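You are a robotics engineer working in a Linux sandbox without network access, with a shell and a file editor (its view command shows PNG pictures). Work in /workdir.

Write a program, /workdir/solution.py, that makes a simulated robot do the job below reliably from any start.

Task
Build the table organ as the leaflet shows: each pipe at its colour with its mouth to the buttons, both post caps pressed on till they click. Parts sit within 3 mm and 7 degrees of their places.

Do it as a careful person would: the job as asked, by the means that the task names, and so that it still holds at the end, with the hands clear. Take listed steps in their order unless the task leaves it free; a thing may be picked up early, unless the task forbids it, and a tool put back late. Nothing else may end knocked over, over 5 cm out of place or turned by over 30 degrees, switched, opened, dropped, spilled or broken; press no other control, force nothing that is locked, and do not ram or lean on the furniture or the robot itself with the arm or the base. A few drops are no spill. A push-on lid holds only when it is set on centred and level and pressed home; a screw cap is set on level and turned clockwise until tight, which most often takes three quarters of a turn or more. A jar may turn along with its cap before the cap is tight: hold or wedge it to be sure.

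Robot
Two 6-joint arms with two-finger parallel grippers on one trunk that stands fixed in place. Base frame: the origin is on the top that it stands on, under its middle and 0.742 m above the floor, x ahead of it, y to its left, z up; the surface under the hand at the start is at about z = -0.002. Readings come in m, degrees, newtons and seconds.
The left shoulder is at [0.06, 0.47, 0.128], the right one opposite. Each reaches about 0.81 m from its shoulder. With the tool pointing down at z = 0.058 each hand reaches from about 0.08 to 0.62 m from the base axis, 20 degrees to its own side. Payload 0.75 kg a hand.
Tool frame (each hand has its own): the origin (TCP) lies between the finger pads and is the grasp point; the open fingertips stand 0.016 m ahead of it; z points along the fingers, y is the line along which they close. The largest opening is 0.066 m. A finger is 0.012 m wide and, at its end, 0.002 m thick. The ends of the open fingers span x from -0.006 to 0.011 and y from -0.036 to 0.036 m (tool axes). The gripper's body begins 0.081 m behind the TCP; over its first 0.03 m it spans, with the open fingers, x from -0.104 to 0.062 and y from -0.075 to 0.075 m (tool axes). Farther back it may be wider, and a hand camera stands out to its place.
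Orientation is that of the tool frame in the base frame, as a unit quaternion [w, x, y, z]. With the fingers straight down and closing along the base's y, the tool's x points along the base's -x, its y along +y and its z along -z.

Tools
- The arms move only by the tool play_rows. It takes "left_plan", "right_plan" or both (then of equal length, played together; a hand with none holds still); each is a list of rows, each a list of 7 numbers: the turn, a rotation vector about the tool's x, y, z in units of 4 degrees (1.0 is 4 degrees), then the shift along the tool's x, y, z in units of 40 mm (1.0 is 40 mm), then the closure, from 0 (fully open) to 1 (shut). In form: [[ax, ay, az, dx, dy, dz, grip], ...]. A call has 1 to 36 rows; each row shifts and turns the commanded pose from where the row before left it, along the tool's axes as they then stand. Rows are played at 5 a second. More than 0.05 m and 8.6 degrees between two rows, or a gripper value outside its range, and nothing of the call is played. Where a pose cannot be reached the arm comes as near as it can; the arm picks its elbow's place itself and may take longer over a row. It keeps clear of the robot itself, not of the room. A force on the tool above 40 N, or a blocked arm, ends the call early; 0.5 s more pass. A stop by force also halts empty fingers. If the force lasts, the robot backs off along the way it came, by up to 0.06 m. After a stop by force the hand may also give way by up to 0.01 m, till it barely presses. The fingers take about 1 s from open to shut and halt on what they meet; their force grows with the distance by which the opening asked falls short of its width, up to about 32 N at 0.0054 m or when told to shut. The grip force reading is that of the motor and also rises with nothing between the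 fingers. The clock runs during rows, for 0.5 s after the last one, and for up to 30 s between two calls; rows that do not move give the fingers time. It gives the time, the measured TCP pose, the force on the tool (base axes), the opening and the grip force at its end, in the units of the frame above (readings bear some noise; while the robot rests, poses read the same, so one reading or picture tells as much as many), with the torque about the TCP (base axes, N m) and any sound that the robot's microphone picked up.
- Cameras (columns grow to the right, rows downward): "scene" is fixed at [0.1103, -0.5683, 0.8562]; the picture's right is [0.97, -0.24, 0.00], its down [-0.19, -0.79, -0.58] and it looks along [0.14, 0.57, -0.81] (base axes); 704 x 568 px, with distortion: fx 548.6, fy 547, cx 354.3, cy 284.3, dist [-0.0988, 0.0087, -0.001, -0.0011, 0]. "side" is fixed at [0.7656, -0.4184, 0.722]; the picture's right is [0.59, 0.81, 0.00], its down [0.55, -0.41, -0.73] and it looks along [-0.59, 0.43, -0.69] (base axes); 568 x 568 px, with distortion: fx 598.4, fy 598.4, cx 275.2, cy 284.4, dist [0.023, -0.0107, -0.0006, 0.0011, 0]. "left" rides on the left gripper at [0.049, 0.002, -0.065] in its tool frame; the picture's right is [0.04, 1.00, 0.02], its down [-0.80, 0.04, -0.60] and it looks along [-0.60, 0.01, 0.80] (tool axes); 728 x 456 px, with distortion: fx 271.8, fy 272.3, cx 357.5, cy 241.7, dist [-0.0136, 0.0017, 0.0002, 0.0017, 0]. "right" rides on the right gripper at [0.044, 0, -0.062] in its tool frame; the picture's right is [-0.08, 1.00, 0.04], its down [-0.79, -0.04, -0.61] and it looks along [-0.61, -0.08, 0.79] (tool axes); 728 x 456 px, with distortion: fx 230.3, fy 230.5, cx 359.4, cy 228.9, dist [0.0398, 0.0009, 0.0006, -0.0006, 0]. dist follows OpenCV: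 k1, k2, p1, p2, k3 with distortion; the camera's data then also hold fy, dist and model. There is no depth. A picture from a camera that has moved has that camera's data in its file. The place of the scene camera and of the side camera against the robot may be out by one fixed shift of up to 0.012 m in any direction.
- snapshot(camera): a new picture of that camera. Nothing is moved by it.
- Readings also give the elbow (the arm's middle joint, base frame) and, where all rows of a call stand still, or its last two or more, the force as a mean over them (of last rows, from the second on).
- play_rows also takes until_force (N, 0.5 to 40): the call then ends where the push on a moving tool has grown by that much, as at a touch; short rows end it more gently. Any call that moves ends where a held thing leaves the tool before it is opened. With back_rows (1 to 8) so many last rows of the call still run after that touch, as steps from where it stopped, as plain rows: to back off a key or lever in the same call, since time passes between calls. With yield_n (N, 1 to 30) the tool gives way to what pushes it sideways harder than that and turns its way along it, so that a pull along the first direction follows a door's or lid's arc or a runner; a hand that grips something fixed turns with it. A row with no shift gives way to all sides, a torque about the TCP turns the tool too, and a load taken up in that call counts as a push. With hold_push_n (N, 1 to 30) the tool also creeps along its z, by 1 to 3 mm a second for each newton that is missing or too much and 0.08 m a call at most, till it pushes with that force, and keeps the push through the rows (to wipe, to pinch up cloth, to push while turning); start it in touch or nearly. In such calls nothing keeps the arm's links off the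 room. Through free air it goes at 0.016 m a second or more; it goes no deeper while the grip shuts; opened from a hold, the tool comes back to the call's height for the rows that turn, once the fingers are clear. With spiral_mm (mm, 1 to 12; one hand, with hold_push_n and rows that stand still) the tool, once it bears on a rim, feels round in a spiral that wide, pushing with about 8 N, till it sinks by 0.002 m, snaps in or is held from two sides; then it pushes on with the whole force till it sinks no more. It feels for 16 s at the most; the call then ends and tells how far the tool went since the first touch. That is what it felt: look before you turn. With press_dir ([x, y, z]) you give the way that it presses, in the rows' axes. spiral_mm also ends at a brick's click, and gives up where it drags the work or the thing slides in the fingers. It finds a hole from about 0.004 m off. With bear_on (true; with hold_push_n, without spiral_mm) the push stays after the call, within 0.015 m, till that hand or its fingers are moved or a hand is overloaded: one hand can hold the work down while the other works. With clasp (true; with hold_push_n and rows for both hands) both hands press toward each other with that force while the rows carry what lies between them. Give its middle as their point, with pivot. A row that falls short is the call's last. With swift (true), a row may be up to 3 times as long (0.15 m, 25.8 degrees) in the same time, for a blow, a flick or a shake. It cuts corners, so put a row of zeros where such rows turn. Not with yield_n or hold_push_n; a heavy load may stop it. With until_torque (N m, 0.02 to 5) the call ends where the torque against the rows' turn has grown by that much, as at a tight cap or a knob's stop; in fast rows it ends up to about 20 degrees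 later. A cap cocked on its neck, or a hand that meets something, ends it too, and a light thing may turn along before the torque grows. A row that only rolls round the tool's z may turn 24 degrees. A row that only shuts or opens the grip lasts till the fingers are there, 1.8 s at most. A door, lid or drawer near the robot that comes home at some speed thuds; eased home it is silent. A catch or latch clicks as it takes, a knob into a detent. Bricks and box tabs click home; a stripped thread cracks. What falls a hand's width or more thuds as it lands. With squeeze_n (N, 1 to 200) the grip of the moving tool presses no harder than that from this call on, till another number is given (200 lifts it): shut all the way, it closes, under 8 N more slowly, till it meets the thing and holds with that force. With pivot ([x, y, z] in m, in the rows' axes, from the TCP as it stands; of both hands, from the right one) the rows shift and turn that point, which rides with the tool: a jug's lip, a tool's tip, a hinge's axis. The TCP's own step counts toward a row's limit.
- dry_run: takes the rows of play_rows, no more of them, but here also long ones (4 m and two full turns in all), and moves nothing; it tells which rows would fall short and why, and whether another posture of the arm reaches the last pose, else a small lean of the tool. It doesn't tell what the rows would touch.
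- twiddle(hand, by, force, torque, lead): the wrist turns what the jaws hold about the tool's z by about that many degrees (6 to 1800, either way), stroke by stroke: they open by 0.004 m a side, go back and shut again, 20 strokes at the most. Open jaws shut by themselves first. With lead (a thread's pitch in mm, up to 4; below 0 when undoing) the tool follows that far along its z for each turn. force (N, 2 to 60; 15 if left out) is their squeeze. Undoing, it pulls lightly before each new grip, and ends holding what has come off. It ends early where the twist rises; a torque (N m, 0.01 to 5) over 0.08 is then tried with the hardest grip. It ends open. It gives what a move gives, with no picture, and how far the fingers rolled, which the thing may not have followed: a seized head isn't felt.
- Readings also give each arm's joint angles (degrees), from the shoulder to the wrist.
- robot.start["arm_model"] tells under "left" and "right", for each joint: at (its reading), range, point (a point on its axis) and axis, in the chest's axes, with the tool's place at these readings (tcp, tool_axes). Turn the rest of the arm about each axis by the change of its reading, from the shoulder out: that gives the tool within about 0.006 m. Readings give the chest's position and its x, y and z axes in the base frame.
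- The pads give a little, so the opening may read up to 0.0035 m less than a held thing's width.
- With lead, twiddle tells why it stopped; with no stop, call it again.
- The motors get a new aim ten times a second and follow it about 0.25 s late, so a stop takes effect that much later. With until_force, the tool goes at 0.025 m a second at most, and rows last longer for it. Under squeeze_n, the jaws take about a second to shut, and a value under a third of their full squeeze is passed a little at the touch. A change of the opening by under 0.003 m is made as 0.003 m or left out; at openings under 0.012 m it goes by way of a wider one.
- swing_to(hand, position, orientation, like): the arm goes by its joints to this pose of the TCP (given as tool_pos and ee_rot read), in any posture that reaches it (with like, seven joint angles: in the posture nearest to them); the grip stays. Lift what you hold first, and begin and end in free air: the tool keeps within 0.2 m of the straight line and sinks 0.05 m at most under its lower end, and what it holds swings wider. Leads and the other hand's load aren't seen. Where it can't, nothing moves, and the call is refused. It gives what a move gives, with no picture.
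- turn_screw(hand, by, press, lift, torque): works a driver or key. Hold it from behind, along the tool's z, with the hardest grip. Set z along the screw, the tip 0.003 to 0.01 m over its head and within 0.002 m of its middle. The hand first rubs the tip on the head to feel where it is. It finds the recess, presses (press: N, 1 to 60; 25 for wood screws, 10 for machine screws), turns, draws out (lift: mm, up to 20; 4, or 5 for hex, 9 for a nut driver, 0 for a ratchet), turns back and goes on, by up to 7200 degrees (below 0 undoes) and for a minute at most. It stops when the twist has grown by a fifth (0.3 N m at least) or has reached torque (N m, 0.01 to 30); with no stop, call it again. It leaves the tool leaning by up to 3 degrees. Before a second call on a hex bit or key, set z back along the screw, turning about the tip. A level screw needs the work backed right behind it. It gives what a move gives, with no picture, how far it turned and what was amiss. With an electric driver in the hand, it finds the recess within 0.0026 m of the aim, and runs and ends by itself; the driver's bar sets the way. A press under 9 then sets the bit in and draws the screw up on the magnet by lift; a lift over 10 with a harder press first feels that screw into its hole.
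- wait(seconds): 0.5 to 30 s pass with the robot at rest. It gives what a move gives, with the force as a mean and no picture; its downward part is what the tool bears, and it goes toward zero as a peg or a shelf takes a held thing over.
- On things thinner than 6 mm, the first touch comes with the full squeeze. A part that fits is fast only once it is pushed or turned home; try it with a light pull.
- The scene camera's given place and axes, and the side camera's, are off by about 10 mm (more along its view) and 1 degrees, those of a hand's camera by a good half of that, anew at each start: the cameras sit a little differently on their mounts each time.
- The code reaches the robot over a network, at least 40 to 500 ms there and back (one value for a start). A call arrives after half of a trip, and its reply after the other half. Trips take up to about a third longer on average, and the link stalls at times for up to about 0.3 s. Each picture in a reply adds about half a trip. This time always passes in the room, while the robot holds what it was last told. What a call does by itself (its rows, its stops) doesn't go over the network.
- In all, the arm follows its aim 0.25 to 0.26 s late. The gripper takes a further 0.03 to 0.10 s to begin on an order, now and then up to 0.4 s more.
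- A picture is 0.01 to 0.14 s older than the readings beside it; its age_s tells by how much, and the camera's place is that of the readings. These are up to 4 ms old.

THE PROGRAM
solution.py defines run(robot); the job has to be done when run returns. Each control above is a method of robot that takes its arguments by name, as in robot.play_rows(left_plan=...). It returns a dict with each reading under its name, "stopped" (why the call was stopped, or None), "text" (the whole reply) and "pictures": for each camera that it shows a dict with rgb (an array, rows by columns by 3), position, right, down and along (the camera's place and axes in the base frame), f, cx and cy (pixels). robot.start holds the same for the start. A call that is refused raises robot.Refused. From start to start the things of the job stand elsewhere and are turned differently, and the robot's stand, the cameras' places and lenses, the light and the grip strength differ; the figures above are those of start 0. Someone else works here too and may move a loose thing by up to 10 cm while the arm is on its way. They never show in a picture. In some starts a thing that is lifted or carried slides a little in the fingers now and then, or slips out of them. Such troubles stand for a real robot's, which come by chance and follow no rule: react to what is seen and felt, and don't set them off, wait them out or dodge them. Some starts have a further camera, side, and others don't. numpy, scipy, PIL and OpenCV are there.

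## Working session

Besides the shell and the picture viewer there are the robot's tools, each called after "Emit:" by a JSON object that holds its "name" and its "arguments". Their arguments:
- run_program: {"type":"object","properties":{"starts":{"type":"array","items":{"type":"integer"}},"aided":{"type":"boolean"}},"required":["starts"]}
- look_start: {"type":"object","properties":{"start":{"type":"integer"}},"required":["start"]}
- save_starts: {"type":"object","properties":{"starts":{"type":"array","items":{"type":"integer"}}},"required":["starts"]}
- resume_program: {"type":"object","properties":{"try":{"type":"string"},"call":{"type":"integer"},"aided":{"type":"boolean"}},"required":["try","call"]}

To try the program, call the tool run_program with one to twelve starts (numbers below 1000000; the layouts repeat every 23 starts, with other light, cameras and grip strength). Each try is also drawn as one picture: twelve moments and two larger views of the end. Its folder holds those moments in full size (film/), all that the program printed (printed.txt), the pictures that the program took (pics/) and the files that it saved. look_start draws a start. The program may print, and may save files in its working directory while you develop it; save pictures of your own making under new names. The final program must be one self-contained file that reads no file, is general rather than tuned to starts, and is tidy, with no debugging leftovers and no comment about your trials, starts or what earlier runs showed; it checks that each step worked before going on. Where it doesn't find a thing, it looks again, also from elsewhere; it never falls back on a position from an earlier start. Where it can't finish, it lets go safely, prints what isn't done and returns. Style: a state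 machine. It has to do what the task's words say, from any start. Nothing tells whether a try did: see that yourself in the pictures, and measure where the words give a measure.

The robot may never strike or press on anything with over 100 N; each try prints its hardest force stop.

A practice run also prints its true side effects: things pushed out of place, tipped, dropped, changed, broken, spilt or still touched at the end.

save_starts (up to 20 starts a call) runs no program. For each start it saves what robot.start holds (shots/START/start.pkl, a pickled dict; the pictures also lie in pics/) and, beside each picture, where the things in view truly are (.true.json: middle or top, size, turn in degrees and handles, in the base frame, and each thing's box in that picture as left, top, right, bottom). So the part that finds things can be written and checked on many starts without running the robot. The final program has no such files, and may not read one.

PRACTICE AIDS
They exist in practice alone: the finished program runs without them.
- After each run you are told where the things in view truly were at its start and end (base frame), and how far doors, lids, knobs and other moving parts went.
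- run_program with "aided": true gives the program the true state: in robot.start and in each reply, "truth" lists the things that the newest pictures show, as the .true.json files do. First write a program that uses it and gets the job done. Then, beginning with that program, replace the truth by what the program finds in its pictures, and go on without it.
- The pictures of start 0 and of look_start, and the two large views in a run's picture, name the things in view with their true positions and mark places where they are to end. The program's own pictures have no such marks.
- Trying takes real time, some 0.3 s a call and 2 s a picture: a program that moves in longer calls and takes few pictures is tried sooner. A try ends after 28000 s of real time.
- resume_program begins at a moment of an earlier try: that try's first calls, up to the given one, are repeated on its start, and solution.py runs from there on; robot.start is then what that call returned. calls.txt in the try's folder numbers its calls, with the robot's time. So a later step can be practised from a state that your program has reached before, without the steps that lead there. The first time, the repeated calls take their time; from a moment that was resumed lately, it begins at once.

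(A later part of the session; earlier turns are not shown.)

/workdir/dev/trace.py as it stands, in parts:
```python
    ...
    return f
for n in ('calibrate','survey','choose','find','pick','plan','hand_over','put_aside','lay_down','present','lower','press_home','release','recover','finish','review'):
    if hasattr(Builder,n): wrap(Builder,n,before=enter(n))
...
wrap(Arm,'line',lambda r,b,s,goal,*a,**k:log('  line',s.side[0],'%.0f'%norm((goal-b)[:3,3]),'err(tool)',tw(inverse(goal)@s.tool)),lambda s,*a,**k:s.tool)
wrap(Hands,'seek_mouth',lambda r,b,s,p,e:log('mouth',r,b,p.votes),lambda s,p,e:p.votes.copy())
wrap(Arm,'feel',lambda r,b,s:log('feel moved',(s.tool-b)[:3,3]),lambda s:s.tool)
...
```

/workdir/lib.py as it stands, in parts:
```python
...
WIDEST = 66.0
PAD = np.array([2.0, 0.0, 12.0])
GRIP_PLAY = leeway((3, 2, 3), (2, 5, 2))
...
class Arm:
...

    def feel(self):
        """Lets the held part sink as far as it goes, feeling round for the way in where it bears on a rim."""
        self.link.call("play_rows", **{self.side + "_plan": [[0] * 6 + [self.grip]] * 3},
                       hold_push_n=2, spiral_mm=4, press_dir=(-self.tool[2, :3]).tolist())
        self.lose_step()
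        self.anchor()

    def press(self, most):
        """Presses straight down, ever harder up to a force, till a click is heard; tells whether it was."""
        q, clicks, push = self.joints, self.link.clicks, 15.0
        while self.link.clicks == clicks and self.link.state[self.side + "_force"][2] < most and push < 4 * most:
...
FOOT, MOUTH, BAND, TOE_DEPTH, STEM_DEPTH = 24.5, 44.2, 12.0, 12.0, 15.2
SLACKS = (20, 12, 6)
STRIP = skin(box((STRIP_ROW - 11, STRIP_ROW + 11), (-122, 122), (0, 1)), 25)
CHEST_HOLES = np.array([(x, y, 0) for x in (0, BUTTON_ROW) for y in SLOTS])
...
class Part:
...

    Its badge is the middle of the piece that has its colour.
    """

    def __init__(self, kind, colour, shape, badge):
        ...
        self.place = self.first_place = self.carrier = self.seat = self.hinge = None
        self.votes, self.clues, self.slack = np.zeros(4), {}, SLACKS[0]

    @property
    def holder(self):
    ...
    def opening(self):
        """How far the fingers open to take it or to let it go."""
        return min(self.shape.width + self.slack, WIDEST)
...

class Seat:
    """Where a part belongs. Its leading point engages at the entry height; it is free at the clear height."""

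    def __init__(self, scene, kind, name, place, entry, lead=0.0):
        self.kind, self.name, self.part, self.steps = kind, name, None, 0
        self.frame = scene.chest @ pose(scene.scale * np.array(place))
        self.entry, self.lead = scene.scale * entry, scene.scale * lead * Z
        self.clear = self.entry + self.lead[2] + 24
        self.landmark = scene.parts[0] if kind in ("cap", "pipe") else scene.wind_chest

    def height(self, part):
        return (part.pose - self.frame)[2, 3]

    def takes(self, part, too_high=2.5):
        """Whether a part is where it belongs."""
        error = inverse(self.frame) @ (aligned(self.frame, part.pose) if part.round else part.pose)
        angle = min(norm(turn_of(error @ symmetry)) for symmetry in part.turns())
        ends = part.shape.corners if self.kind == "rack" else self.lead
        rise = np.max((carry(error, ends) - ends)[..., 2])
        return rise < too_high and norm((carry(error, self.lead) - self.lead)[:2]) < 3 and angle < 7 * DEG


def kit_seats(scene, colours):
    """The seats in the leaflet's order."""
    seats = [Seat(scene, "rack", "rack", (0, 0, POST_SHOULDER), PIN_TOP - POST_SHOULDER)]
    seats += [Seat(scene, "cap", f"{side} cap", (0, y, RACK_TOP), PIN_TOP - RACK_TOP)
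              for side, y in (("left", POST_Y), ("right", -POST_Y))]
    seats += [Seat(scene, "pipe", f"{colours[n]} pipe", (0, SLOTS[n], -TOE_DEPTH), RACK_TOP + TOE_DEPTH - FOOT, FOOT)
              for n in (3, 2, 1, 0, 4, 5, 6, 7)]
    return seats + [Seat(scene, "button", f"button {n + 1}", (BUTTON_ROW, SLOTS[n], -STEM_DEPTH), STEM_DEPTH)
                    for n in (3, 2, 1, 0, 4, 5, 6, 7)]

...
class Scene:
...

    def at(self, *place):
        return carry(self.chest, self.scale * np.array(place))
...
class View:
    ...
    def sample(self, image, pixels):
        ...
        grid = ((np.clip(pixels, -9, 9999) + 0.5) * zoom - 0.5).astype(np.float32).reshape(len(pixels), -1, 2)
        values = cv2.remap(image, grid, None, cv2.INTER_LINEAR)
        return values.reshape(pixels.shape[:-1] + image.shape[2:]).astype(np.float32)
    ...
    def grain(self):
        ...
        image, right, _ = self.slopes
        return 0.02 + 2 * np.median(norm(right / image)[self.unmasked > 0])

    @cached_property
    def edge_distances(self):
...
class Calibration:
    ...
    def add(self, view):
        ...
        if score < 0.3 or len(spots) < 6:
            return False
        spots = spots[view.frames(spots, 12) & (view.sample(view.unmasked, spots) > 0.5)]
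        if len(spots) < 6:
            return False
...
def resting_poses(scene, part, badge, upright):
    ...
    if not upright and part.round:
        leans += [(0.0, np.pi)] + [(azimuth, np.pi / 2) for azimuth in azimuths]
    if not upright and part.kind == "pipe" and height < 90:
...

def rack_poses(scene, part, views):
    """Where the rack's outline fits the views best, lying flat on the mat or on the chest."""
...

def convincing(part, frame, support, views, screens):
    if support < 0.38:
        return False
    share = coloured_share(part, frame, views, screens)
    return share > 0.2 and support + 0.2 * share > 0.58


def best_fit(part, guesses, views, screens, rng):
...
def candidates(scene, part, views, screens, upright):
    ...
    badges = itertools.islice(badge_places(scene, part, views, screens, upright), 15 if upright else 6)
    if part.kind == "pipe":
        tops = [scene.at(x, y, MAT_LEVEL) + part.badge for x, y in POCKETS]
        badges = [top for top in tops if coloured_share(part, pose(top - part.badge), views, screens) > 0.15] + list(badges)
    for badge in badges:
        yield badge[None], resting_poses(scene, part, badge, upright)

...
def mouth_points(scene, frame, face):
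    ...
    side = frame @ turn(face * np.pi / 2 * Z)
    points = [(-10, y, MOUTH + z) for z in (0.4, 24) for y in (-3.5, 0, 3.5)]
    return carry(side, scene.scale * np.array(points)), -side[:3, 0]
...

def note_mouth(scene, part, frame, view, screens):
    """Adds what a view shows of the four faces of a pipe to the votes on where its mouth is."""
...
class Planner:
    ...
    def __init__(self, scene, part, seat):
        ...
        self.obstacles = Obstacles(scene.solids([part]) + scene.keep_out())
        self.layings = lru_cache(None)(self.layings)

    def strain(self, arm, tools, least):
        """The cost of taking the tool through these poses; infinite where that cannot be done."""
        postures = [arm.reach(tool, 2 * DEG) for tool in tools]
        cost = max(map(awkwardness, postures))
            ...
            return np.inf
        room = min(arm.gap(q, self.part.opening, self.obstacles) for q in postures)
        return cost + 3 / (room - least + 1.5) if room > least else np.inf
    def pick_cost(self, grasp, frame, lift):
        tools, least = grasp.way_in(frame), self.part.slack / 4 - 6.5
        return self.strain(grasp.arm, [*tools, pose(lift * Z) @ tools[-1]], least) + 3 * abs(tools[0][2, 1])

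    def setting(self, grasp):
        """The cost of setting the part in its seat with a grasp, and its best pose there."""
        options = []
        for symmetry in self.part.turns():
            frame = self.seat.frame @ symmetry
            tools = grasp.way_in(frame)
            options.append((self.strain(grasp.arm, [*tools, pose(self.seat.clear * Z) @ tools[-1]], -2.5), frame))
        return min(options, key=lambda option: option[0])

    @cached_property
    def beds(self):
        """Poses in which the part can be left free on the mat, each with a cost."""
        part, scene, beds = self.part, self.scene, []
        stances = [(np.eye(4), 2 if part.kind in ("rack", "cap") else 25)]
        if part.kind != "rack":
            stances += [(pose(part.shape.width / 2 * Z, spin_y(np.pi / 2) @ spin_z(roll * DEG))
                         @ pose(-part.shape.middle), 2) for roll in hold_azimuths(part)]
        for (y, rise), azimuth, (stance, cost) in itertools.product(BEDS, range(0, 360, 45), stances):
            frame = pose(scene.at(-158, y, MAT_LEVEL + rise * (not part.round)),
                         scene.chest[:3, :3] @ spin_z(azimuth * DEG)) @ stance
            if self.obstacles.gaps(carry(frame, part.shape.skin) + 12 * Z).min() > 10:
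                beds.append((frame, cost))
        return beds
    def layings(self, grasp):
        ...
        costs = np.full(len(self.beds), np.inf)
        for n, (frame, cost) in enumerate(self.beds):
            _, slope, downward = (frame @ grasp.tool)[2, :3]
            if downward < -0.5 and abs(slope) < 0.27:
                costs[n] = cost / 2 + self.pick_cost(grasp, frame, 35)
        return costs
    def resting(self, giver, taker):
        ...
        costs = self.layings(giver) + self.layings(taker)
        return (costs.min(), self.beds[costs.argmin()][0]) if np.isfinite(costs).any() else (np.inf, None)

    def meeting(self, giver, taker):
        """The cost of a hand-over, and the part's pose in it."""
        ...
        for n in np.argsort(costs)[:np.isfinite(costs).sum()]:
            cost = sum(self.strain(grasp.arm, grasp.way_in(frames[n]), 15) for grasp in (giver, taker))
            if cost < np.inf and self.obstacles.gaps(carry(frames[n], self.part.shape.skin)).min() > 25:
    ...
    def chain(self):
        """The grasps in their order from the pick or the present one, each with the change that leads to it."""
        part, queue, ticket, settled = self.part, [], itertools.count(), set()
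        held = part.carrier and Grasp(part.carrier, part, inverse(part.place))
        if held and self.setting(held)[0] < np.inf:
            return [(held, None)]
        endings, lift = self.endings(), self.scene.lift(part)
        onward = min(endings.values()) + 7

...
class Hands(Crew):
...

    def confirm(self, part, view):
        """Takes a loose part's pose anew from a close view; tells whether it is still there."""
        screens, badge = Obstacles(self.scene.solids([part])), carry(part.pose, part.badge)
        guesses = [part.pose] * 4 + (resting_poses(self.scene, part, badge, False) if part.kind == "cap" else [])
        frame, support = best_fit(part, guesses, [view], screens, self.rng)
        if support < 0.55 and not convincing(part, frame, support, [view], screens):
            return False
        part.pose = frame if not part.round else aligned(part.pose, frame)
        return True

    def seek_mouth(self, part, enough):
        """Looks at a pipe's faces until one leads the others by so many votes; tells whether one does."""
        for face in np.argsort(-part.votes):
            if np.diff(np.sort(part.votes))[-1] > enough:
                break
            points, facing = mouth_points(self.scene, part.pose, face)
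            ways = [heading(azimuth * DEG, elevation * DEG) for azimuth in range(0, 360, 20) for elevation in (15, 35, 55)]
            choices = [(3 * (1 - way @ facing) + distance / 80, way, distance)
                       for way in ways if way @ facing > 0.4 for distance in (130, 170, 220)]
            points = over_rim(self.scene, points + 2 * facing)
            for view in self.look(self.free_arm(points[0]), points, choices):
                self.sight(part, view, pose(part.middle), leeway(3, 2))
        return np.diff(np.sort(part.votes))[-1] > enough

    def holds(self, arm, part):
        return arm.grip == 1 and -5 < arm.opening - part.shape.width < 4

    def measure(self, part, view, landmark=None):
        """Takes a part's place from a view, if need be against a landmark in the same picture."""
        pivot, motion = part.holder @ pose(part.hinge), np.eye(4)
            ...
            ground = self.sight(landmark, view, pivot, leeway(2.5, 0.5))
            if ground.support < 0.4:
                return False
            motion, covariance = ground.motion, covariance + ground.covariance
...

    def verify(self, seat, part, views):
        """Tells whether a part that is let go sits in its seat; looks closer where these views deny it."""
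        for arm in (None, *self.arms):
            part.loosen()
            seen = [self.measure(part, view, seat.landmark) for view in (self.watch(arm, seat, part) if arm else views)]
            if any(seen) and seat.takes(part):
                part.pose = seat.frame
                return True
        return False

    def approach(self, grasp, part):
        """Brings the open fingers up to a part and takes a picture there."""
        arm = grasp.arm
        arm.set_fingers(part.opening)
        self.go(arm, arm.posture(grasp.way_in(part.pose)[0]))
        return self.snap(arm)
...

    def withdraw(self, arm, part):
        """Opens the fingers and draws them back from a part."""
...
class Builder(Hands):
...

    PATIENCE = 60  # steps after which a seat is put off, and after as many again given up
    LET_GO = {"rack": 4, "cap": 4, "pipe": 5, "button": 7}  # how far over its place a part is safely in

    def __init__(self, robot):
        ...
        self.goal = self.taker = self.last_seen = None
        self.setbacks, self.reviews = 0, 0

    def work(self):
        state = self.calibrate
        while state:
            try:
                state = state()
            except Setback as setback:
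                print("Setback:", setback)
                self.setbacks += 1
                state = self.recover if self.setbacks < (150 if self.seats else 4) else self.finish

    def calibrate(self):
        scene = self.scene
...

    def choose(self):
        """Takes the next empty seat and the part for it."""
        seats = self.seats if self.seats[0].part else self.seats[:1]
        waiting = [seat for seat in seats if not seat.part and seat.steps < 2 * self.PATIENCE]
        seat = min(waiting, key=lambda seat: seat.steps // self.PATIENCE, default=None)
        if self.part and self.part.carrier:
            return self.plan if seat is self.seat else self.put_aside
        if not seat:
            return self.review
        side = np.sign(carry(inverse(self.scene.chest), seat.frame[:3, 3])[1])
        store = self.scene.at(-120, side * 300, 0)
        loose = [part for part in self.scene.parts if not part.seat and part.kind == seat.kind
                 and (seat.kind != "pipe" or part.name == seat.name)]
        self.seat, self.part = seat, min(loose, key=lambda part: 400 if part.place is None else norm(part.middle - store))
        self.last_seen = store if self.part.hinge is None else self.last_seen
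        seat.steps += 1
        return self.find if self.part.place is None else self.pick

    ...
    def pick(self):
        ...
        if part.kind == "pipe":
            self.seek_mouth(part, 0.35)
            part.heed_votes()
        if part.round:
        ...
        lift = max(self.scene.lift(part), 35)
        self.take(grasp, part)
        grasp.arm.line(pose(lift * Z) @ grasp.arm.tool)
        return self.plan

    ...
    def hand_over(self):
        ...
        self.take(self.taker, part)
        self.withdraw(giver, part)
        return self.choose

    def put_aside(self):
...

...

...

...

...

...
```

```bash
cd /workdir; cp -r src tmp/src_018; cat > tmp/e1.py <<'E'
from ed import *
# ---- kit
sub('30','SLACKS = (20, 12, 6)\n','SLACKS = (20, 12, 6)\n')
sub('30','''        self.votes, self.clues, self.slack = np.zeros(4), {}, SLACKS[0]
''','''        self.votes, self.clues, self.slack = np.zeros(4), {}, SLACKS[0]
        self.ajar, self.sure = shape.width + 9, 0.6 if kind == "button" else 0.53
''')
sub('30','''    Its badge is the middle of the piece that has its colour.
''','''    Its badge is the middle of the piece that has its colour. The fingers open ajar to leave it in
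    its seat. A fit with more support than sure shows it beyond doubt.
''')
sub('30','"""How far the fingers open to take it or to let it go."""','"""How far the fingers open to take it."""')
put('30','Seat','''
class Seat:
    """Where a part belongs. Its leading point engages at the entry height; it is free at the clear height."""

    def __init__(self, scene, kind, name, place, entry, lead=0.0):
        self.scene, self.kind, self.name, self.place = scene, kind, name, pose(scene.scale * np.array(place))
        self.part, self.home, self.steps = None, kind != "cap", 0
        self.entry, self.lead = scene.scale * entry, scene.scale * lead * Z
        self.clear = self.entry + self.lead[2] + 24
        self.landmark = scene.parts[0] if kind in ("cap", "pipe") else scene.wind_chest

    @property
    def frame(self):
        return self.scene.chest @ self.place

    @property
    def done(self):
        return bool(self.part) and self.home

    def height(self, part):
        return (part.pose - self.frame)[2, 3]

    def takes(self, part):
        """Whether a part is where it belongs or, while it is held, so far in that it may be let go."""
        error = inverse(self.frame) @ (aligned(self.frame, part.pose) if part.round else part.pose)
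        angle = min(norm(turn_of(error @ symmetry)) for symmetry in part.turns())
        ends = part.shape.corners if self.kind == "rack" else self.lead
        rise, aside = np.max((carry(error, ends) - ends)[..., 2]), norm((carry(error, self.lead) - self.lead)[:2])
        held, free = {"rack": (4, 2.5), "cap": (5, 4), "pipe": (5, 2.5), "button": (7, 2.5)}[self.kind]
        return -4 < rise < (held if part.carrier else free) and aside < 3 and angle < 7 * DEG
''')
sub('30','''    def at(self, *place):''','''    def shift(self, motion):
        """Moves the kit's board with all that is on it."""
        self.chest = motion @ self.chest
        for part in (self.wind_chest, *self.parts):
            if part.place is not None and not part.carrier:
                part.place = motion @ part.place

    def at(self, *place):''')
# ---- view
sub('50','cv2.INTER_LINEAR)','cv2.INTER_LINEAR, borderMode=cv2.BORDER_REPLICATE)')
# ---- find
put('65','convincing','''
def convincing(part, frame, support, views, screens):
    if support < part.sure - (0.07 if part.round else 0.15):
        return False
    share = coloured_share(part, frame, views, screens)
    return share > 0.2 and support + 0.2 * share > 0.58
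''')
sub('65','''        leans += [(0.0, np.pi)] + [(azimuth, np.pi / 2) for azimuth in azimuths]''','''        leans += [(0.0, np.pi)] + [(azimuth, (90 if part.kind == "cap" else 85) * DEG) for azimuth in azimuths]''')
sub('65','''def rack_poses(''','''def tumbled_poses(scene, part, view):
    """The ways in which a small part can rest with its badge where it is expected in this view."""
    badge = carry(part.pose, part.badge)
    levels = scene.ground(badge) + np.array([part.shape.width / 2, part.badge[2]])[:1 if part.kind == "cap" else 2]
    badges = [badge] + [view.on_level(view.project(badge), level)[0] for level in levels if abs(level - badge[2]) > 4]
    return [frame for badge in badges for frame in resting_poses(scene, part, badge, False)]


def rack_poses(''')
sub('65','for z in (0.4, 24) for y','for z in (0.4, 10) for y')
put('65','note_mouth','''
def mouth_shade(scene, frame, face, view):
    """How bright the darkest slot near a mouth's place is, against the wood above it and beside it."""
    grid = [[(-10, y, MOUTH + z) for y in (-4, 0, 4, -8.5, 8.5)] for z in range(-9, 12)]
    pixels = view.project(carry(frame @ turn(face * np.pi / 2 * Z), scene.scale * np.array(grid)))
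    shades = view.sample(view.rgb, pixels).mean(-1) + 1
    bands = shades[:-2] + shades[1:-1] + shades[2:]
    slots = bands[:-7, :3].max(1)
    return np.min(slots / bands[7:, :3].mean(1) + slots / bands[:-7, 3:].mean(1)) / 2


def note_mouth(scene, part, frame, view, screens):
    """Adds what a view shows of the four faces of a pipe to the votes on where its mouth is."""
    for face in range(4):
        points, facing = mouth_points(scene, frame, face)
        way = view.eye - points[1]
        if facing @ unit(way) > 0.25 and view.shows(over_rim(scene, points), screens).all():
            weight = facing @ unit(way) * (150 / norm(way)) * (3 if part.carrier else 1)
            vote = weight * np.clip((0.68 - mouth_shade(scene, frame, face, view)) / 0.18, -1, 1)
            part.votes[face] = np.clip(part.votes[face] + vote, -6, 6)
''')
# ---- planner
sub('75','''    def strain(self, arm, tools, least):
        """The cost of taking the tool through these poses; infinite where that cannot be done."""
        postures = [arm.reach(tool, 2 * DEG) for tool in tools]''','''    def strain(self, arm, tools, opening, least, reserve=3 * DEG):
        """The cost of taking the tool through these poses; infinite where that cannot be done."""
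        postures = [arm.reach(tool, reserve) for tool in tools]''')
sub('75','arm.gap(q, self.part.opening, self.obstacles)','arm.gap(q, opening, self.obstacles)')
sub('75','''        return self.strain(grasp.arm, [*tools, pose(lift * Z) @ tools[-1]], least) + 3 * abs(tools[0][2, 1])''','''        tools.append(pose(lift * Z) @ tools[-1])
        return self.strain(grasp.arm, tools, self.part.opening, least) + 3 * abs(tools[0][2, 1])''')
put('75','setting','''
    def setting(self, grasp):
        """The cost of setting the part in its seat with a grasp, and its best pose there.

        A grasp that is only planned has to leave some room, as it will not come out exactly so.
        """
        options, limits = [], (-3, 0) if grasp is self.held else (-1, 4 * DEG)
        for symmetry in self.part.turns():
            frame = self.seat.frame @ symmetry
            tools = grasp.way_in(frame)
            tools.append(pose(self.seat.clear * Z) @ tools[-1])
            options.append((self.strain(grasp.arm, tools, self.part.ajar, *limits), frame))
        return min(options, key=lambda option: option[0])
''')
sub('75','''        self.layings = lru_cache(None)(self.layings)
''','''        self.held = part.carrier and Grasp(part.carrier, part, inverse(part.place))
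        self.layings = lru_cache(None)(self.layings)
''')
sub('75','''        stances = [(np.eye(4), 2 if part.kind in ("rack", "cap") else 25)]
        if part.kind != "rack":
            stances += [(pose(part.shape.width / 2 * Z, spin_y(np.pi / 2) @ spin_z(roll * DEG))
                         @ pose(-part.shape.middle), 2) for roll in hold_azimuths(part)]
        for (y, rise), azimuth, (stance, cost) in itertools.product(BEDS, range(0, 360, 45), stances):''','''        stances = [np.eye(4)] if part.kind in ("rack", "cap") else []
        if part.kind != "rack":
            stances += [pose(part.shape.width / 2 * Z, spin_y(np.pi / 2) @ spin_z(roll * DEG))
                        @ pose(-part.shape.middle) for roll in hold_azimuths(part)]
        for (y, rise), azimuth, stance in itertools.product(BEDS, range(0, 360, 45), stances):''')
sub('75','''+ 12 * Z).min() > 10:
                beds.append((frame, cost))''','''+ 14 * Z).min() > 10:
                beds.append(frame)''')
sub('75','"""Poses in which the part can be left free on the mat, each with a cost."""','"""Poses in which the part can be left free on the mat."""')
sub('75','for n, (frame, cost) in enumerate(self.beds):','for n, frame in enumerate(self.beds):')
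sub('75','costs[n] = cost / 2 + self.pick_cost','costs[n] = 1 + self.pick_cost')
sub('75','self.beds[costs.argmin()][0])','self.beds[costs.argmin()])')
sub('75','''            cost = sum(self.strain(grasp.arm, grasp.way_in(frames[n]), 15) for grasp in (giver, taker))''','''            cost = sum(self.strain(grasp.arm, grasp.way_in(frames[n]), self.part.opening, 15)
                       for grasp in (giver, taker))''')
sub('75','''        part, queue, ticket, settled = self.part, [], itertools.count(), set()
        held = part.carrier and Grasp(part.carrier, part, inverse(part.place))
''','''        part, held, queue, ticket, settled = self.part, self.held, [], itertools.count(), set()
''')
sub('75','min(endings.values()) + 7','min(endings.values(), default=np.inf) + 7')
sub('75','''    def meeting(self, giver, taker):''','''    def leaving(self):
        """The pose in which to leave the held part: on a bed, or else touching the mat with the hand pointing down."""
        held, options = self.held, [self.resting(self.held, self.held)]
        points = np.vstack([carry(self.part.place, self.part.shape.corners), finger_skin(WIDEST)])
        for (y, _), azimuth, pitch in itertools.product(BEDS, range(0, 360, 45), range(-45, 46, 5)):
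            tool = hand_down(self.scene.at(-158, y, 0), azimuth * DEG, pitch * DEG)
            lowest = (carry(tool, points)[:, 2] - self.scene.ground(carry(tool, points))).min()
            frame = pose(-lowest * Z) @ tool @ self.part.place
            options.append((100 - 40 * abs(frame[2, 2]) + self.pick_cost(held, frame, 35), frame))
        cost, frame = min(options, key=lambda option: option[0])
        if cost == np.inf:
            raise NoWay(f"no place was found to leave the {self.part.name}")
        return frame

    def pressing(self, rng):
        """The way to set the shut fingertips on top of the part in its seat."""
        part, options = self.part, []
        for arm, azimuth, pitch in itertools.product(self.scene.arms, range(0, 360, 15), (0, -10, 10, -20, 20)):
            touch = Grasp(arm, part, hand_down(part.shape.length * Z, azimuth * DEG, pitch * DEG) @ pose(-TIP))
            cost = self.strain(arm, touch.way_in(self.seat.frame), part.opening, 2)
            options.append((cost + abs(pitch) / 8 + rng.uniform(0, self.seat.steps / 40), touch))
        cost, touch = min(options, key=lambda option: option[0])
        if cost == np.inf:
            raise NoWay(f"there is no room to press the {self.seat.name}")
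        return touch

    def meeting(self, giver, taker):''')
sub('20','PAD = np.array([2.0, 0.0, 12.0])','PAD, TIP = np.array([2.0, 0.0, 12.0]), np.array([2.0, 0.0, 16.0])')
# ---- hands
put('80','confirm','''
    def confirm(self, part, view):
        """Takes a loose part's pose anew from a close view; tells whether it is still there."""
        screens = Obstacles(self.scene.solids([part]))
        frame, support = best_fit(part, [part.pose] * 4, [view], screens, self.rng)
        if part.kind == "cap" or part.round and support < 0.7:
            frame, support = best_fit(part, [frame, *tumbled_poses(self.scene, part, view)], [view], screens, self.rng)
        if support > part.sure:
            part.pose = aligned(part.pose, frame) if part.round else frame
        return support > part.sure

    def follow_board(self, views):
        """Takes from these views how far the kit's board has slid on the table."""
        chest, slides = self.scene.wind_chest, []
        for view in views:
            fit = self.sight(chest, view, chest.pose, leeway((3.5, 3.5, 1.5), (0.3, 0.3, 0.7)))
            if fit.support > 0.5 and fit.count > 100:
                slides.append(fit.change * fit.spreads * (1, 1, 0, 0, 0, 1))
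        if slides:
            self.scene.shift(chest.pose @ twist(0.8 * np.mean(slides, 0)) @ inverse(chest.pose))
''')
put('80','seek_mouth','''
    def seek_mouth(self, part, enough):
        """Looks at a pipe's faces until one leads by so many votes; tells whether it is another than was thought."""
        for face in np.argsort(-part.votes) if part.kind == "pipe" else ():
            if np.diff(np.sort(part.votes))[-1] > enough:
                break
            points, facing = mouth_points(self.scene, part.pose, face)
            ways = [heading(azimuth * DEG, elevation * DEG)
                    for azimuth in range(0, 360, 20) for elevation in (15, 35, 55)]
            choices = [(3 * (1 - way @ facing) + distance / 80, way, distance)
                       for way in ways if way @ facing > 0.4 for distance in (130, 170, 220)]
            points = over_rim(self.scene, points + 2 * facing)
            for view in self.look(self.free_arm(points[0]), points, choices):
                self.sight(part, view, pose(part.middle), leeway(3, 2))
        return part.heed_votes()
''')
sub('80','''        """Takes a part's place from a view, if need be against a landmark in the same picture."""''','''        """Takes a part's place from a view, if need be against a landmark in it, and returns the fit's support."""''')
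sub('80','''            if ground.support < 0.4:
                return False''','''            if ground.support < 0.4:
                return 0.0''')
sub('80','''            return False
        part.take_clue(view.arm, inverse(motion) @ fit.pose, covariance + fit.covariance)
        return True''','''            return 0.0
        part.take_clue(view.arm, inverse(motion) @ fit.pose, covariance + fit.covariance)
        return fit.support''')
put('80','verify','''
    def verify(self, seat, part, views):
        """Tells whether a part that is let go sits in its seat; looks closer where these views deny it."""
        for arm in (None, *self.arms):
            views = self.watch(arm, seat, part) if arm else views
            part.loosen()
            supports = [self.measure(part, view, seat.landmark) for view in views]
            if max(supports, default=0) > part.sure and seat.takes(part):
                part.pose = seat.frame
                return not self.seek_mouth(part, 0.6)
        return False
''')
sub('80','''    def withdraw(self, arm, part):''','''    def withdraw(self, arm, part, opening):''')
sub('80','''        arm.set_fingers(part.opening)
        arm.line(arm.tool @ pose(-standoff * Z))''','''        arm.set_fingers(opening)
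        arm.line(arm.tool @ pose(-standoff * Z))''')
# ---- job
sub('90','''    LET_GO = {"rack": 4, "cap": 4, "pipe": 5, "button": 7}  # how far over its place a part is safely in
''','')
sub('90','self.setbacks, self.reviews = 0, 0','self.setbacks = self.fumbles = self.reviews = 0')
sub('90','''        waiting = [seat for seat in seats if not seat.part and seat.steps < 2 * self.PATIENCE]''','''        waiting = [seat for seat in seats if not seat.done and seat.steps < 2 * self.PATIENCE]''')
sub('90','''            return self.plan if seat is self.seat else self.put_aside
        if not seat:
            return self.review
''','''            return self.plan if seat is self.seat and self.fumbles < 3 else self.put_aside
        if not seat:
            return self.review
        if seat.part:
            self.seat, self.part = seat, seat.part
            return self.press_home
''')
sub('90','''        if part.kind == "pipe":
            self.seek_mouth(part, 0.35)
            part.heed_votes()
''','''        self.seek_mouth(part, 0.35)
''')
sub('90','''        self.take(grasp, part)
        grasp.arm.line''','''        self.take(grasp, part)
        self.fumbles = 0
        grasp.arm.line''')
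sub('90','self.withdraw(giver, part)','self.withdraw(giver, part, part.opening)')
put('90','put_aside','''
    def put_aside(self):
        self.goal = Planner(self.scene, self.part, self.seat).leaving()
        return self.lay_down
''')
sub('90','''        self.withdraw(arm, part)
        return self.choose''','''        self.withdraw(arm, part, part.opening)
        return self.choose''')
sub('90','''        if part.kind == "pipe":
            known = self.seek_mouth(part, 1.0)
            if part.heed_votes() or not known and seat.steps < 10:
                return self.choose
''','''        if self.seek_mouth(part, 1.0):
            return self.choose
''')
sub('90','''            arm.feel()
            self.gauge(part, seat)
            if seat.takes(part, self.LET_GO[part.kind]):
                return self.press_home if part.kind == "cap" else self.release
''','''            clicked = arm.feel()
            seat.home = clicked or part.kind != "cap"
            self.gauge(part, seat)
            if clicked or seat.takes(part):
                return self.release
''')
put('20','feel','''
    def feel(self):
        """Lets the held part sink, feeling round for the way in where it bears on a rim; tells whether it clicked."""
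        clicks = self.link.clicks
        self.link.call("play_rows", **{self.side + "_plan": [[0] * 6 + [self.grip]] * 3},
                       hold_push_n=2, spiral_mm=4, press_dir=(-self.tool[2, :3]).tolist())
        self.lose_step()
        self.anchor()
        return self.link.clicks > clicks
''')
put('90','press_home','')
put('90','release','''
    def release(self):
        part, seat, arm = self.part, self.seat, self.part.carrier
        part.pass_to(None)
        self.withdraw(arm, part, part.ajar)
        views = [self.snap(each) for each in self.arms]
        self.follow_board(views)
        if not self.verify(seat, part, views):
            raise Setback(f"the {part.name} does not sit in its place")
        part.seat, seat.part = seat, part
        return self.choose

    def press_home(self):
        """Presses a cap down with the shut fingertips till it clicks."""
        seat = self.seat
        seat.steps += 10
        touch = Planner(self.scene, seat.part, seat).pressing(self.rng)
        fit = self.sight(seat.landmark, self.approach(touch, seat.part), seat.frame, leeway(2.5, 0.5))
        above, near, on_top = touch.way_in(fit.motion @ seat.frame)
        touch.arm.set_fingers(0)
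        touch.arm.line(near, 8)
        touch.arm.line(pose(-Z) @ on_top, 3, free=False)
        seat.home = touch.arm.press(34)
        touch.arm.line(above)
        if not seat.home:
            raise Setback(f"the {seat.name} did not click")
        return self.choose
''')
sub('90','''        self.seat.steps += 2
''','''        self.seat.steps += 2
        self.fumbles += 1
''')
sub('90','''        if part.place is not None and not (part.carrier or part.seat or''','''        self.follow_board([self.snap(arm) for arm in self.arms])
        if part.place is not None and not (part.carrier or part.seat or''')
sub('90','''            for seat in self.seats[3:]:
                part = seat.part
                if part and self.free_arm(seat.frame[:3, 3]) is arm and not self.verify(seat, part, views):
                    self.seat, self.part, seat.part, part.seat = seat, part, None, None
                    raise Setback(f"the {part.name} has left its place")''','''            for seat in self.seats[3:]:
                if seat.part and self.free_arm(seat.frame[:3, 3]) is arm:
                    part = seat.part
                    part.votes = part.votes.clip(-6, 0.5)
                    if not self.verify(seat, part, views):
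                        self.seat, self.part, seat.part, part.seat = seat, part, None, None
                        raise Setback(f"the {part.name} does not sit as it should")''')
sub('90','for seat in self.seats if not seat.part] if','for seat in self.seats if not seat.done] if')
E
./py tmp/e1.py; python3 build.py; cat py; grep -n "seat.part\|s.seat\|p.seat" dev/trace.py | cut -c1-80
```

```text
2253 lines
#!/bin/bash
OPENBLAS_NUM_THREADS=1 PYTHONPATH=$PYTHONPATH:/workdir/dev:/workdir exec python3 "$@"
21:      parts=[(p.place,ix(b.arms,p.carrier),p.seat and p.seat.name,p.votes) fo
29:        if s is not None: p.seat=next(x for x in b.seats if x.name==s) if isi
51:    seat=p.seat or s.seat
```

```bash
cd /workdir; cat > tmp/e2.py <<'E'
from ed import *
put('90','work','''
    def work(self):
        state = self.calibrate
        while state:
            try:
                state = state()
            except (Setback, ValueError, cv2.error) as setback:
                print("Setback:", setback)
                self.setbacks += 1
                state = self.recover if self.setbacks < (self.MOST_SETBACKS + 10 if self.seats else 4) else self.finish
''')
sub('90','''given up
''','''given up
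    MOST_SETBACKS = 150
''')
put('90','choose','''
    def choose(self):
        """Takes the next seat that is not done and the part for it."""
        seats = self.seats if self.seats[0].part else self.seats[:1]
        waiting = [seat for seat in seats
                   if not seat.done and seat.steps < 2 * self.PATIENCE and self.setbacks < self.MOST_SETBACKS]
        seat = min(waiting, key=lambda seat: seat.steps // self.PATIENCE, default=None)
        if self.part and self.part.carrier:
            return self.plan if seat is self.seat and self.fumbles < 3 else self.put_aside
        if not seat:
            return self.review
        loose = [part for part in self.scene.parts if not part.seat and seat.suits(part)]
        self.seat, self.part = seat, seat.part or min(loose, key=seat.remoteness)
        self.last_seen = seat.store if self.part.hinge is None else self.last_seen
        seat.steps += 1
        return self.press_home if seat.part else self.find if self.part.place is None else self.pick
''')
sub('30','''    def height(self, part):''','''    @property
    def store(self):
        """About where the loose parts on this side of the chest lie."""
        return self.scene.at(-120, np.sign(self.place[1, 3]) * 300, 0)

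    def suits(self, part):
        return part.kind == self.kind and (self.kind != "pipe" or part.name == self.name)

    def remoteness(self, part):
        """Ranks the loose parts: first one that blocks the seat, last one that is yet to be found."""
        if part.place is None:
            return 400
        return 0 if norm(part.middle - self.frame[:3, 3]) < 45 else norm(part.middle - self.store)

    def height(self, part):''')
E
./py tmp/e2.py; python3 build.py; ls runs | grep 011 | tr '\n' ' '; (./py tmp/t20.py 0 1 2 3 4 > tmp/a.txt &  ./py tmp/t20.py 5 6 7 8 9 > tmp/b.txt; wait); cat tmp/a.txt tmp/b.txt | cut -c1-170
```

```text
2263 lines
011_start0 011_start15 011_start19 011_start2 011_start3 011_start6 011_start8 011_start9 0 [346.66 -16.81  47.55]
   blue pipe 20 [ 34. 376.  17.] l(h78 p30 a90) meeting r(h36 p115 a90) resting r(h98 p-45 a-90) t3.5
   purple pipe 20 [ 34. 321.  11.] l(h71 p30 a180) meeting r(h36 p115 a90) resting r(h88 p-45 a-90) t3.9Traceback (most recent call last):
  File "/workdir/tmp/t20.py", line 3, in <module>
    r=Run(f'011_start{n}'); sc=r.c.scene; sc.furnish(); seats=kit_seats(sc,list(PIPES)); sc.parts=truthparts(r); sc.surveyed=True; print(n,sc.chest[:3,3]); rng=np.random.default_rng(n)
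  File "/workdir/dev/tools.py", line 14, in __init__
    s.run=run; r=Replay(run); s.c=Crew(r); s.L=r.L; s.truth=r.start.get('truth'); s.shots=[]; st=r.start
                 ~~~~~~^^^^^
  File "/workdir/dev/mock.py", line 13, in __init__
    def __init__(s,run): s.L=load(run); s.start=decode(s.L[0][2]); s.i=0
                             ~~~~^^^^^
  File "/workdir/dev/mock.py", line 3, in load
    f=open(f'/workdir/runs/{run}/calls.pkl','rb'); out=[]
FileNotFoundError: [Errno 2] No such file or directory: '/workdir/runs/011_start5/calls.pkl'
Traceback (most recent call last):
  File "/workdir/tmp/t20.py", line 3, in <module>
    r=Run(f'011_start{n}'); sc=r.c.scene; sc.furnish(); seats=kit_seats(sc,list(PIPES)); sc.parts=truthparts(r); sc.surveyed=True; print(n,sc.chest[:3,3]); rng=np.random.default_rng(n)
  File "/workdir/dev/tools.py", line 14, in __init__
    s.run=run; r=Replay(run); s.c=Crew(r); s.L=r.L; s.truth=r.start.get('truth'); s.shots=[]; st=r.start
                 ~~~~~~^^^^^
  File "/workdir/dev/mock.py", line 13, in __init__
    def __init__(s,run): s.L=load(run); s.start=decode(s.L[0][2]); s.i=0
                             ~~~~^^^^^
  File "/workdir/dev/mock.py", line 3, in load
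    f=open(f'/workdir/runs/{run}/calls.pkl','rb'); out=[]
FileNotFoundError: [Errno 2] No such file or directory: '/workdir/runs/011_start1/calls.pkl'
```

```bash
cd /workdir; cat > tmp/t20.py <<'E'
from off import *
for n in map(int,sys.argv[1:]):
    r=openrun(f'018_start{n}'); sc=r.c.scene; sc.furnish(); seats=kit_seats(sc,list(PIPES)); sc.parts=truthparts(r); sc.surveyed=True; print(n,sc.chest[:3,3]); rng=np.random.default_rng(n)
    for s in (1,-1):
        p=kit_parts(sc.scale)[9]; p.place=pose(sc.at(-190,s*320,-35.4),spin_z(rng.uniform(0,7))@spin_y(np.pi/2)); sc.parts.append(p)
    for seat in seats:
        L=[p for p in sc.parts if not p.seat and seat.suits(p)]
        if not L: continue
        p=min(L,key=seat.remoteness); t=time.time()
        for p.slack in SLACKS:
          P=Planner(sc,p,seat)
          try:
            c=P.chain()
            if len(c)>1 and p.round or p.slack<20 or len(c)>2 or time.time()-t>3 or c[-1][1]==P.resting: print('  ',seat.name,p.slack,loc(r.c,p.middle),*[(ch.__name__+' ' if ch else '')+gd(g) for g,ch in c],'t%.1f'%(time.time()-t))
            break
          except Setback as e: print('  ',seat.name,p.slack,loc(r.c,p.middle),p.middle,e,time.time()-t)
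        p.place=seat.frame; p.seat=seat
        if p.kind=='cap': print('   press',gd(Planner(sc,p,seat).pressing(rng)),end='')
E
(./py tmp/t20.py 0 1 2 3 4 15 > tmp/a.txt &  ./py tmp/t20.py 5 6 7 8 10 > tmp/b.txt; wait); cat tmp/a.txt tmp/b.txt | cut -c1-190
```

```text
0 [346.25 -16.86  47.8 ]
   press l(h25 p0 a180)   press r(h25 p0 a90)   blue pipe 20 [ 35. 376.  16.] l(h77 p30 a90) meeting r(h36 p115 a90) resting r(h98 p-45 a-90) t3.3
   purple pipe 20 [ 35. 321.  11.] l(h71 p30 a180) meeting r(h36 p115 a90) resting r(h88 p-45 a-90) t3.7
1 [386.1  -35.49  49.64]
   press l(h26 p0 a180)   press r(h26 p0 a90)   teal pipe 20 [ 34. 262.  22.] l(h76 p-45 a-90) resting r(h95 p-45 a-90) t0.7
   blue pipe 20 [ 34. 207.  17.] l(h104 p-30 a90) meeting r(h36 p65 a90) resting r(h104 p-45 a-90) t3.9
   purple pipe 20 [ 34. 317.  12.] l(h74 p-45 a-90) resting r(h94 p65 a90) t0.6
2 [371.65   1.52  46.18]
   press l(h25 p0 a180)   press r(h25 p0 a-90)   purple pipe 20 [  45. -316.   10.] r(h73 p-30 a180) meeting l(h55 p-115 a90) meeting r(h92 p-30 a-90) t0.8
   white pipe 20 [ 37. 268.   7.] l(h70 p30 a-0) meeting r(h36 p115 a90) resting r(h86 p-45 a-90) t3.6
   button 7 20 [  11. -192.  -27.] [ 422. -176.   20.] no way was found to bring the white button to its seat 0.4187030792236328
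   button 7 12 [  11. -192.  -27.] [ 422. -176.   20.] no way was found to bring the white button to its seat 0.8477473258972168
   button 7 6 [  11. -192.  -27.] r(h30 p30 a60) t1.3
3 [411.71  -8.6   39.69]
   press l(h25 p0 a180)   press r(h25 p0 a-90)   white pipe 20 [ 34. 205.  10.] l(h69 p30 a180) meeting r(h36 p140 a90) resting r(h86 p-45 a-90) t2.6
4 [382.51 -13.24  42.26]
   press l(h25 p0 a180)   press r(h25 p0 a-90)   yellow pipe 20 [  33. -375.   34.] r(h83 p30 a-90) meeting l(h60 p-115 a-0) meeting r(h83 p45 a90) t0.7
   teal pipe 20 [ 33. 375.  22.] l(h73 p-45 a-90) resting r(h110 p-45 a-90) t0.7
   purple pipe 20 [ 33. 265.  11.] l(h89 p30 a-90) meeting r(h36 p-65 a-90) resting r(h89 p-45 a-90) t3.7
   white pipe 20 [ 32. 210.   8.] l(h68 p-45 a-90) resting r(h84 p-45 a-90) t0.5
15 [402.75 -55.51  39.6 ]
   press l(h25 p0 a90)   press r(h25 p0 a90)   yellow pipe 20 [ 38. 210.  35.] l(h106 p30 a90) meeting r(h82 p-115 a-0) meeting l(h106 p45 a-90) t0.8
   blue pipe 20 [ 37. 265.  18.] l(h98 p-45 a-90) resting r(h98 p-45 a-90) t0.5
   purple pipe 20 [ 37. 375.  12.] l(h71 p65 a90) resting r(h88 p-45 a-90) t0.6
5 [380.42 -15.19  41.98]
   press l(h26 p0 a-90)   press r(h26 p0 a-90)6 [426.94  68.73  48.16]
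   left cap 20 [-200.  314.  -35.] l(h10 p-105 a180) resting l(h10 p-45 a180) t0.6
   press l(h26 p0 a-90)   press r(h25 p10 a45)   yellow pipe 20 [  37. -317.   33.] r(h95 p30 a-90) meeting l(h56 p-115 a-0) meeting r(h115 p65 a90) t1.4
   blue pipe 20 [ 33. 268.  16.] l(h81 p-45 a-90) resting r(h103 p-45 a-90) t0.5
   white pipe 20 [  36. -206.    8.] r(h70 p-30 a90) meeting l(h53 p-115 a-0) meeting r(h87 p45 a90) t0.7
7 [399.76  12.72  42.59]
   press l(h26 p0 a-0)   press r(h26 p0 a-90)   purple pipe 20 [ 31. 320.  12.] l(h94 p65 a90) resting r(h94 p45 a90) t0.6
   white pipe 20 [ 31. 375.   9.] l(h71 p45 a90) resting r(h89 p-65 a-90) t0.6
8 [415.14  92.55  48.54]
   left cap 20 [-197.  329.  -35.] l(h9 p-105 a180) resting l(h9 p-45 a180) t0.6
   press l(h25 p0 a-90)   press r(h25 p10 a45)   blue pipe 20 [ 33. 268.  16.] l(h101 p45 a90) resting r(h101 p-45 a-90) t0.4
   purple pipe 20 [  37. -319.   10.] r(h72 p30 a-90) meeting l(h54 p-115 a-0) meeting r(h90 p45 a90) t0.6
   white pipe 20 [  36. -208.    8.] r(h69 p30 a-90) meeting l(h52 p-115 a-0) meeting r(h85 p45 a90) t0.8
10 [396.55 -38.96  46.47]
   press l(h25 p0 a180)   press r(h25 p0 a-90)   yellow pipe 20 [ 38. 261.  34.] l(h85 p65 a90) resting r(h109 p65 a90) t0.6
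```

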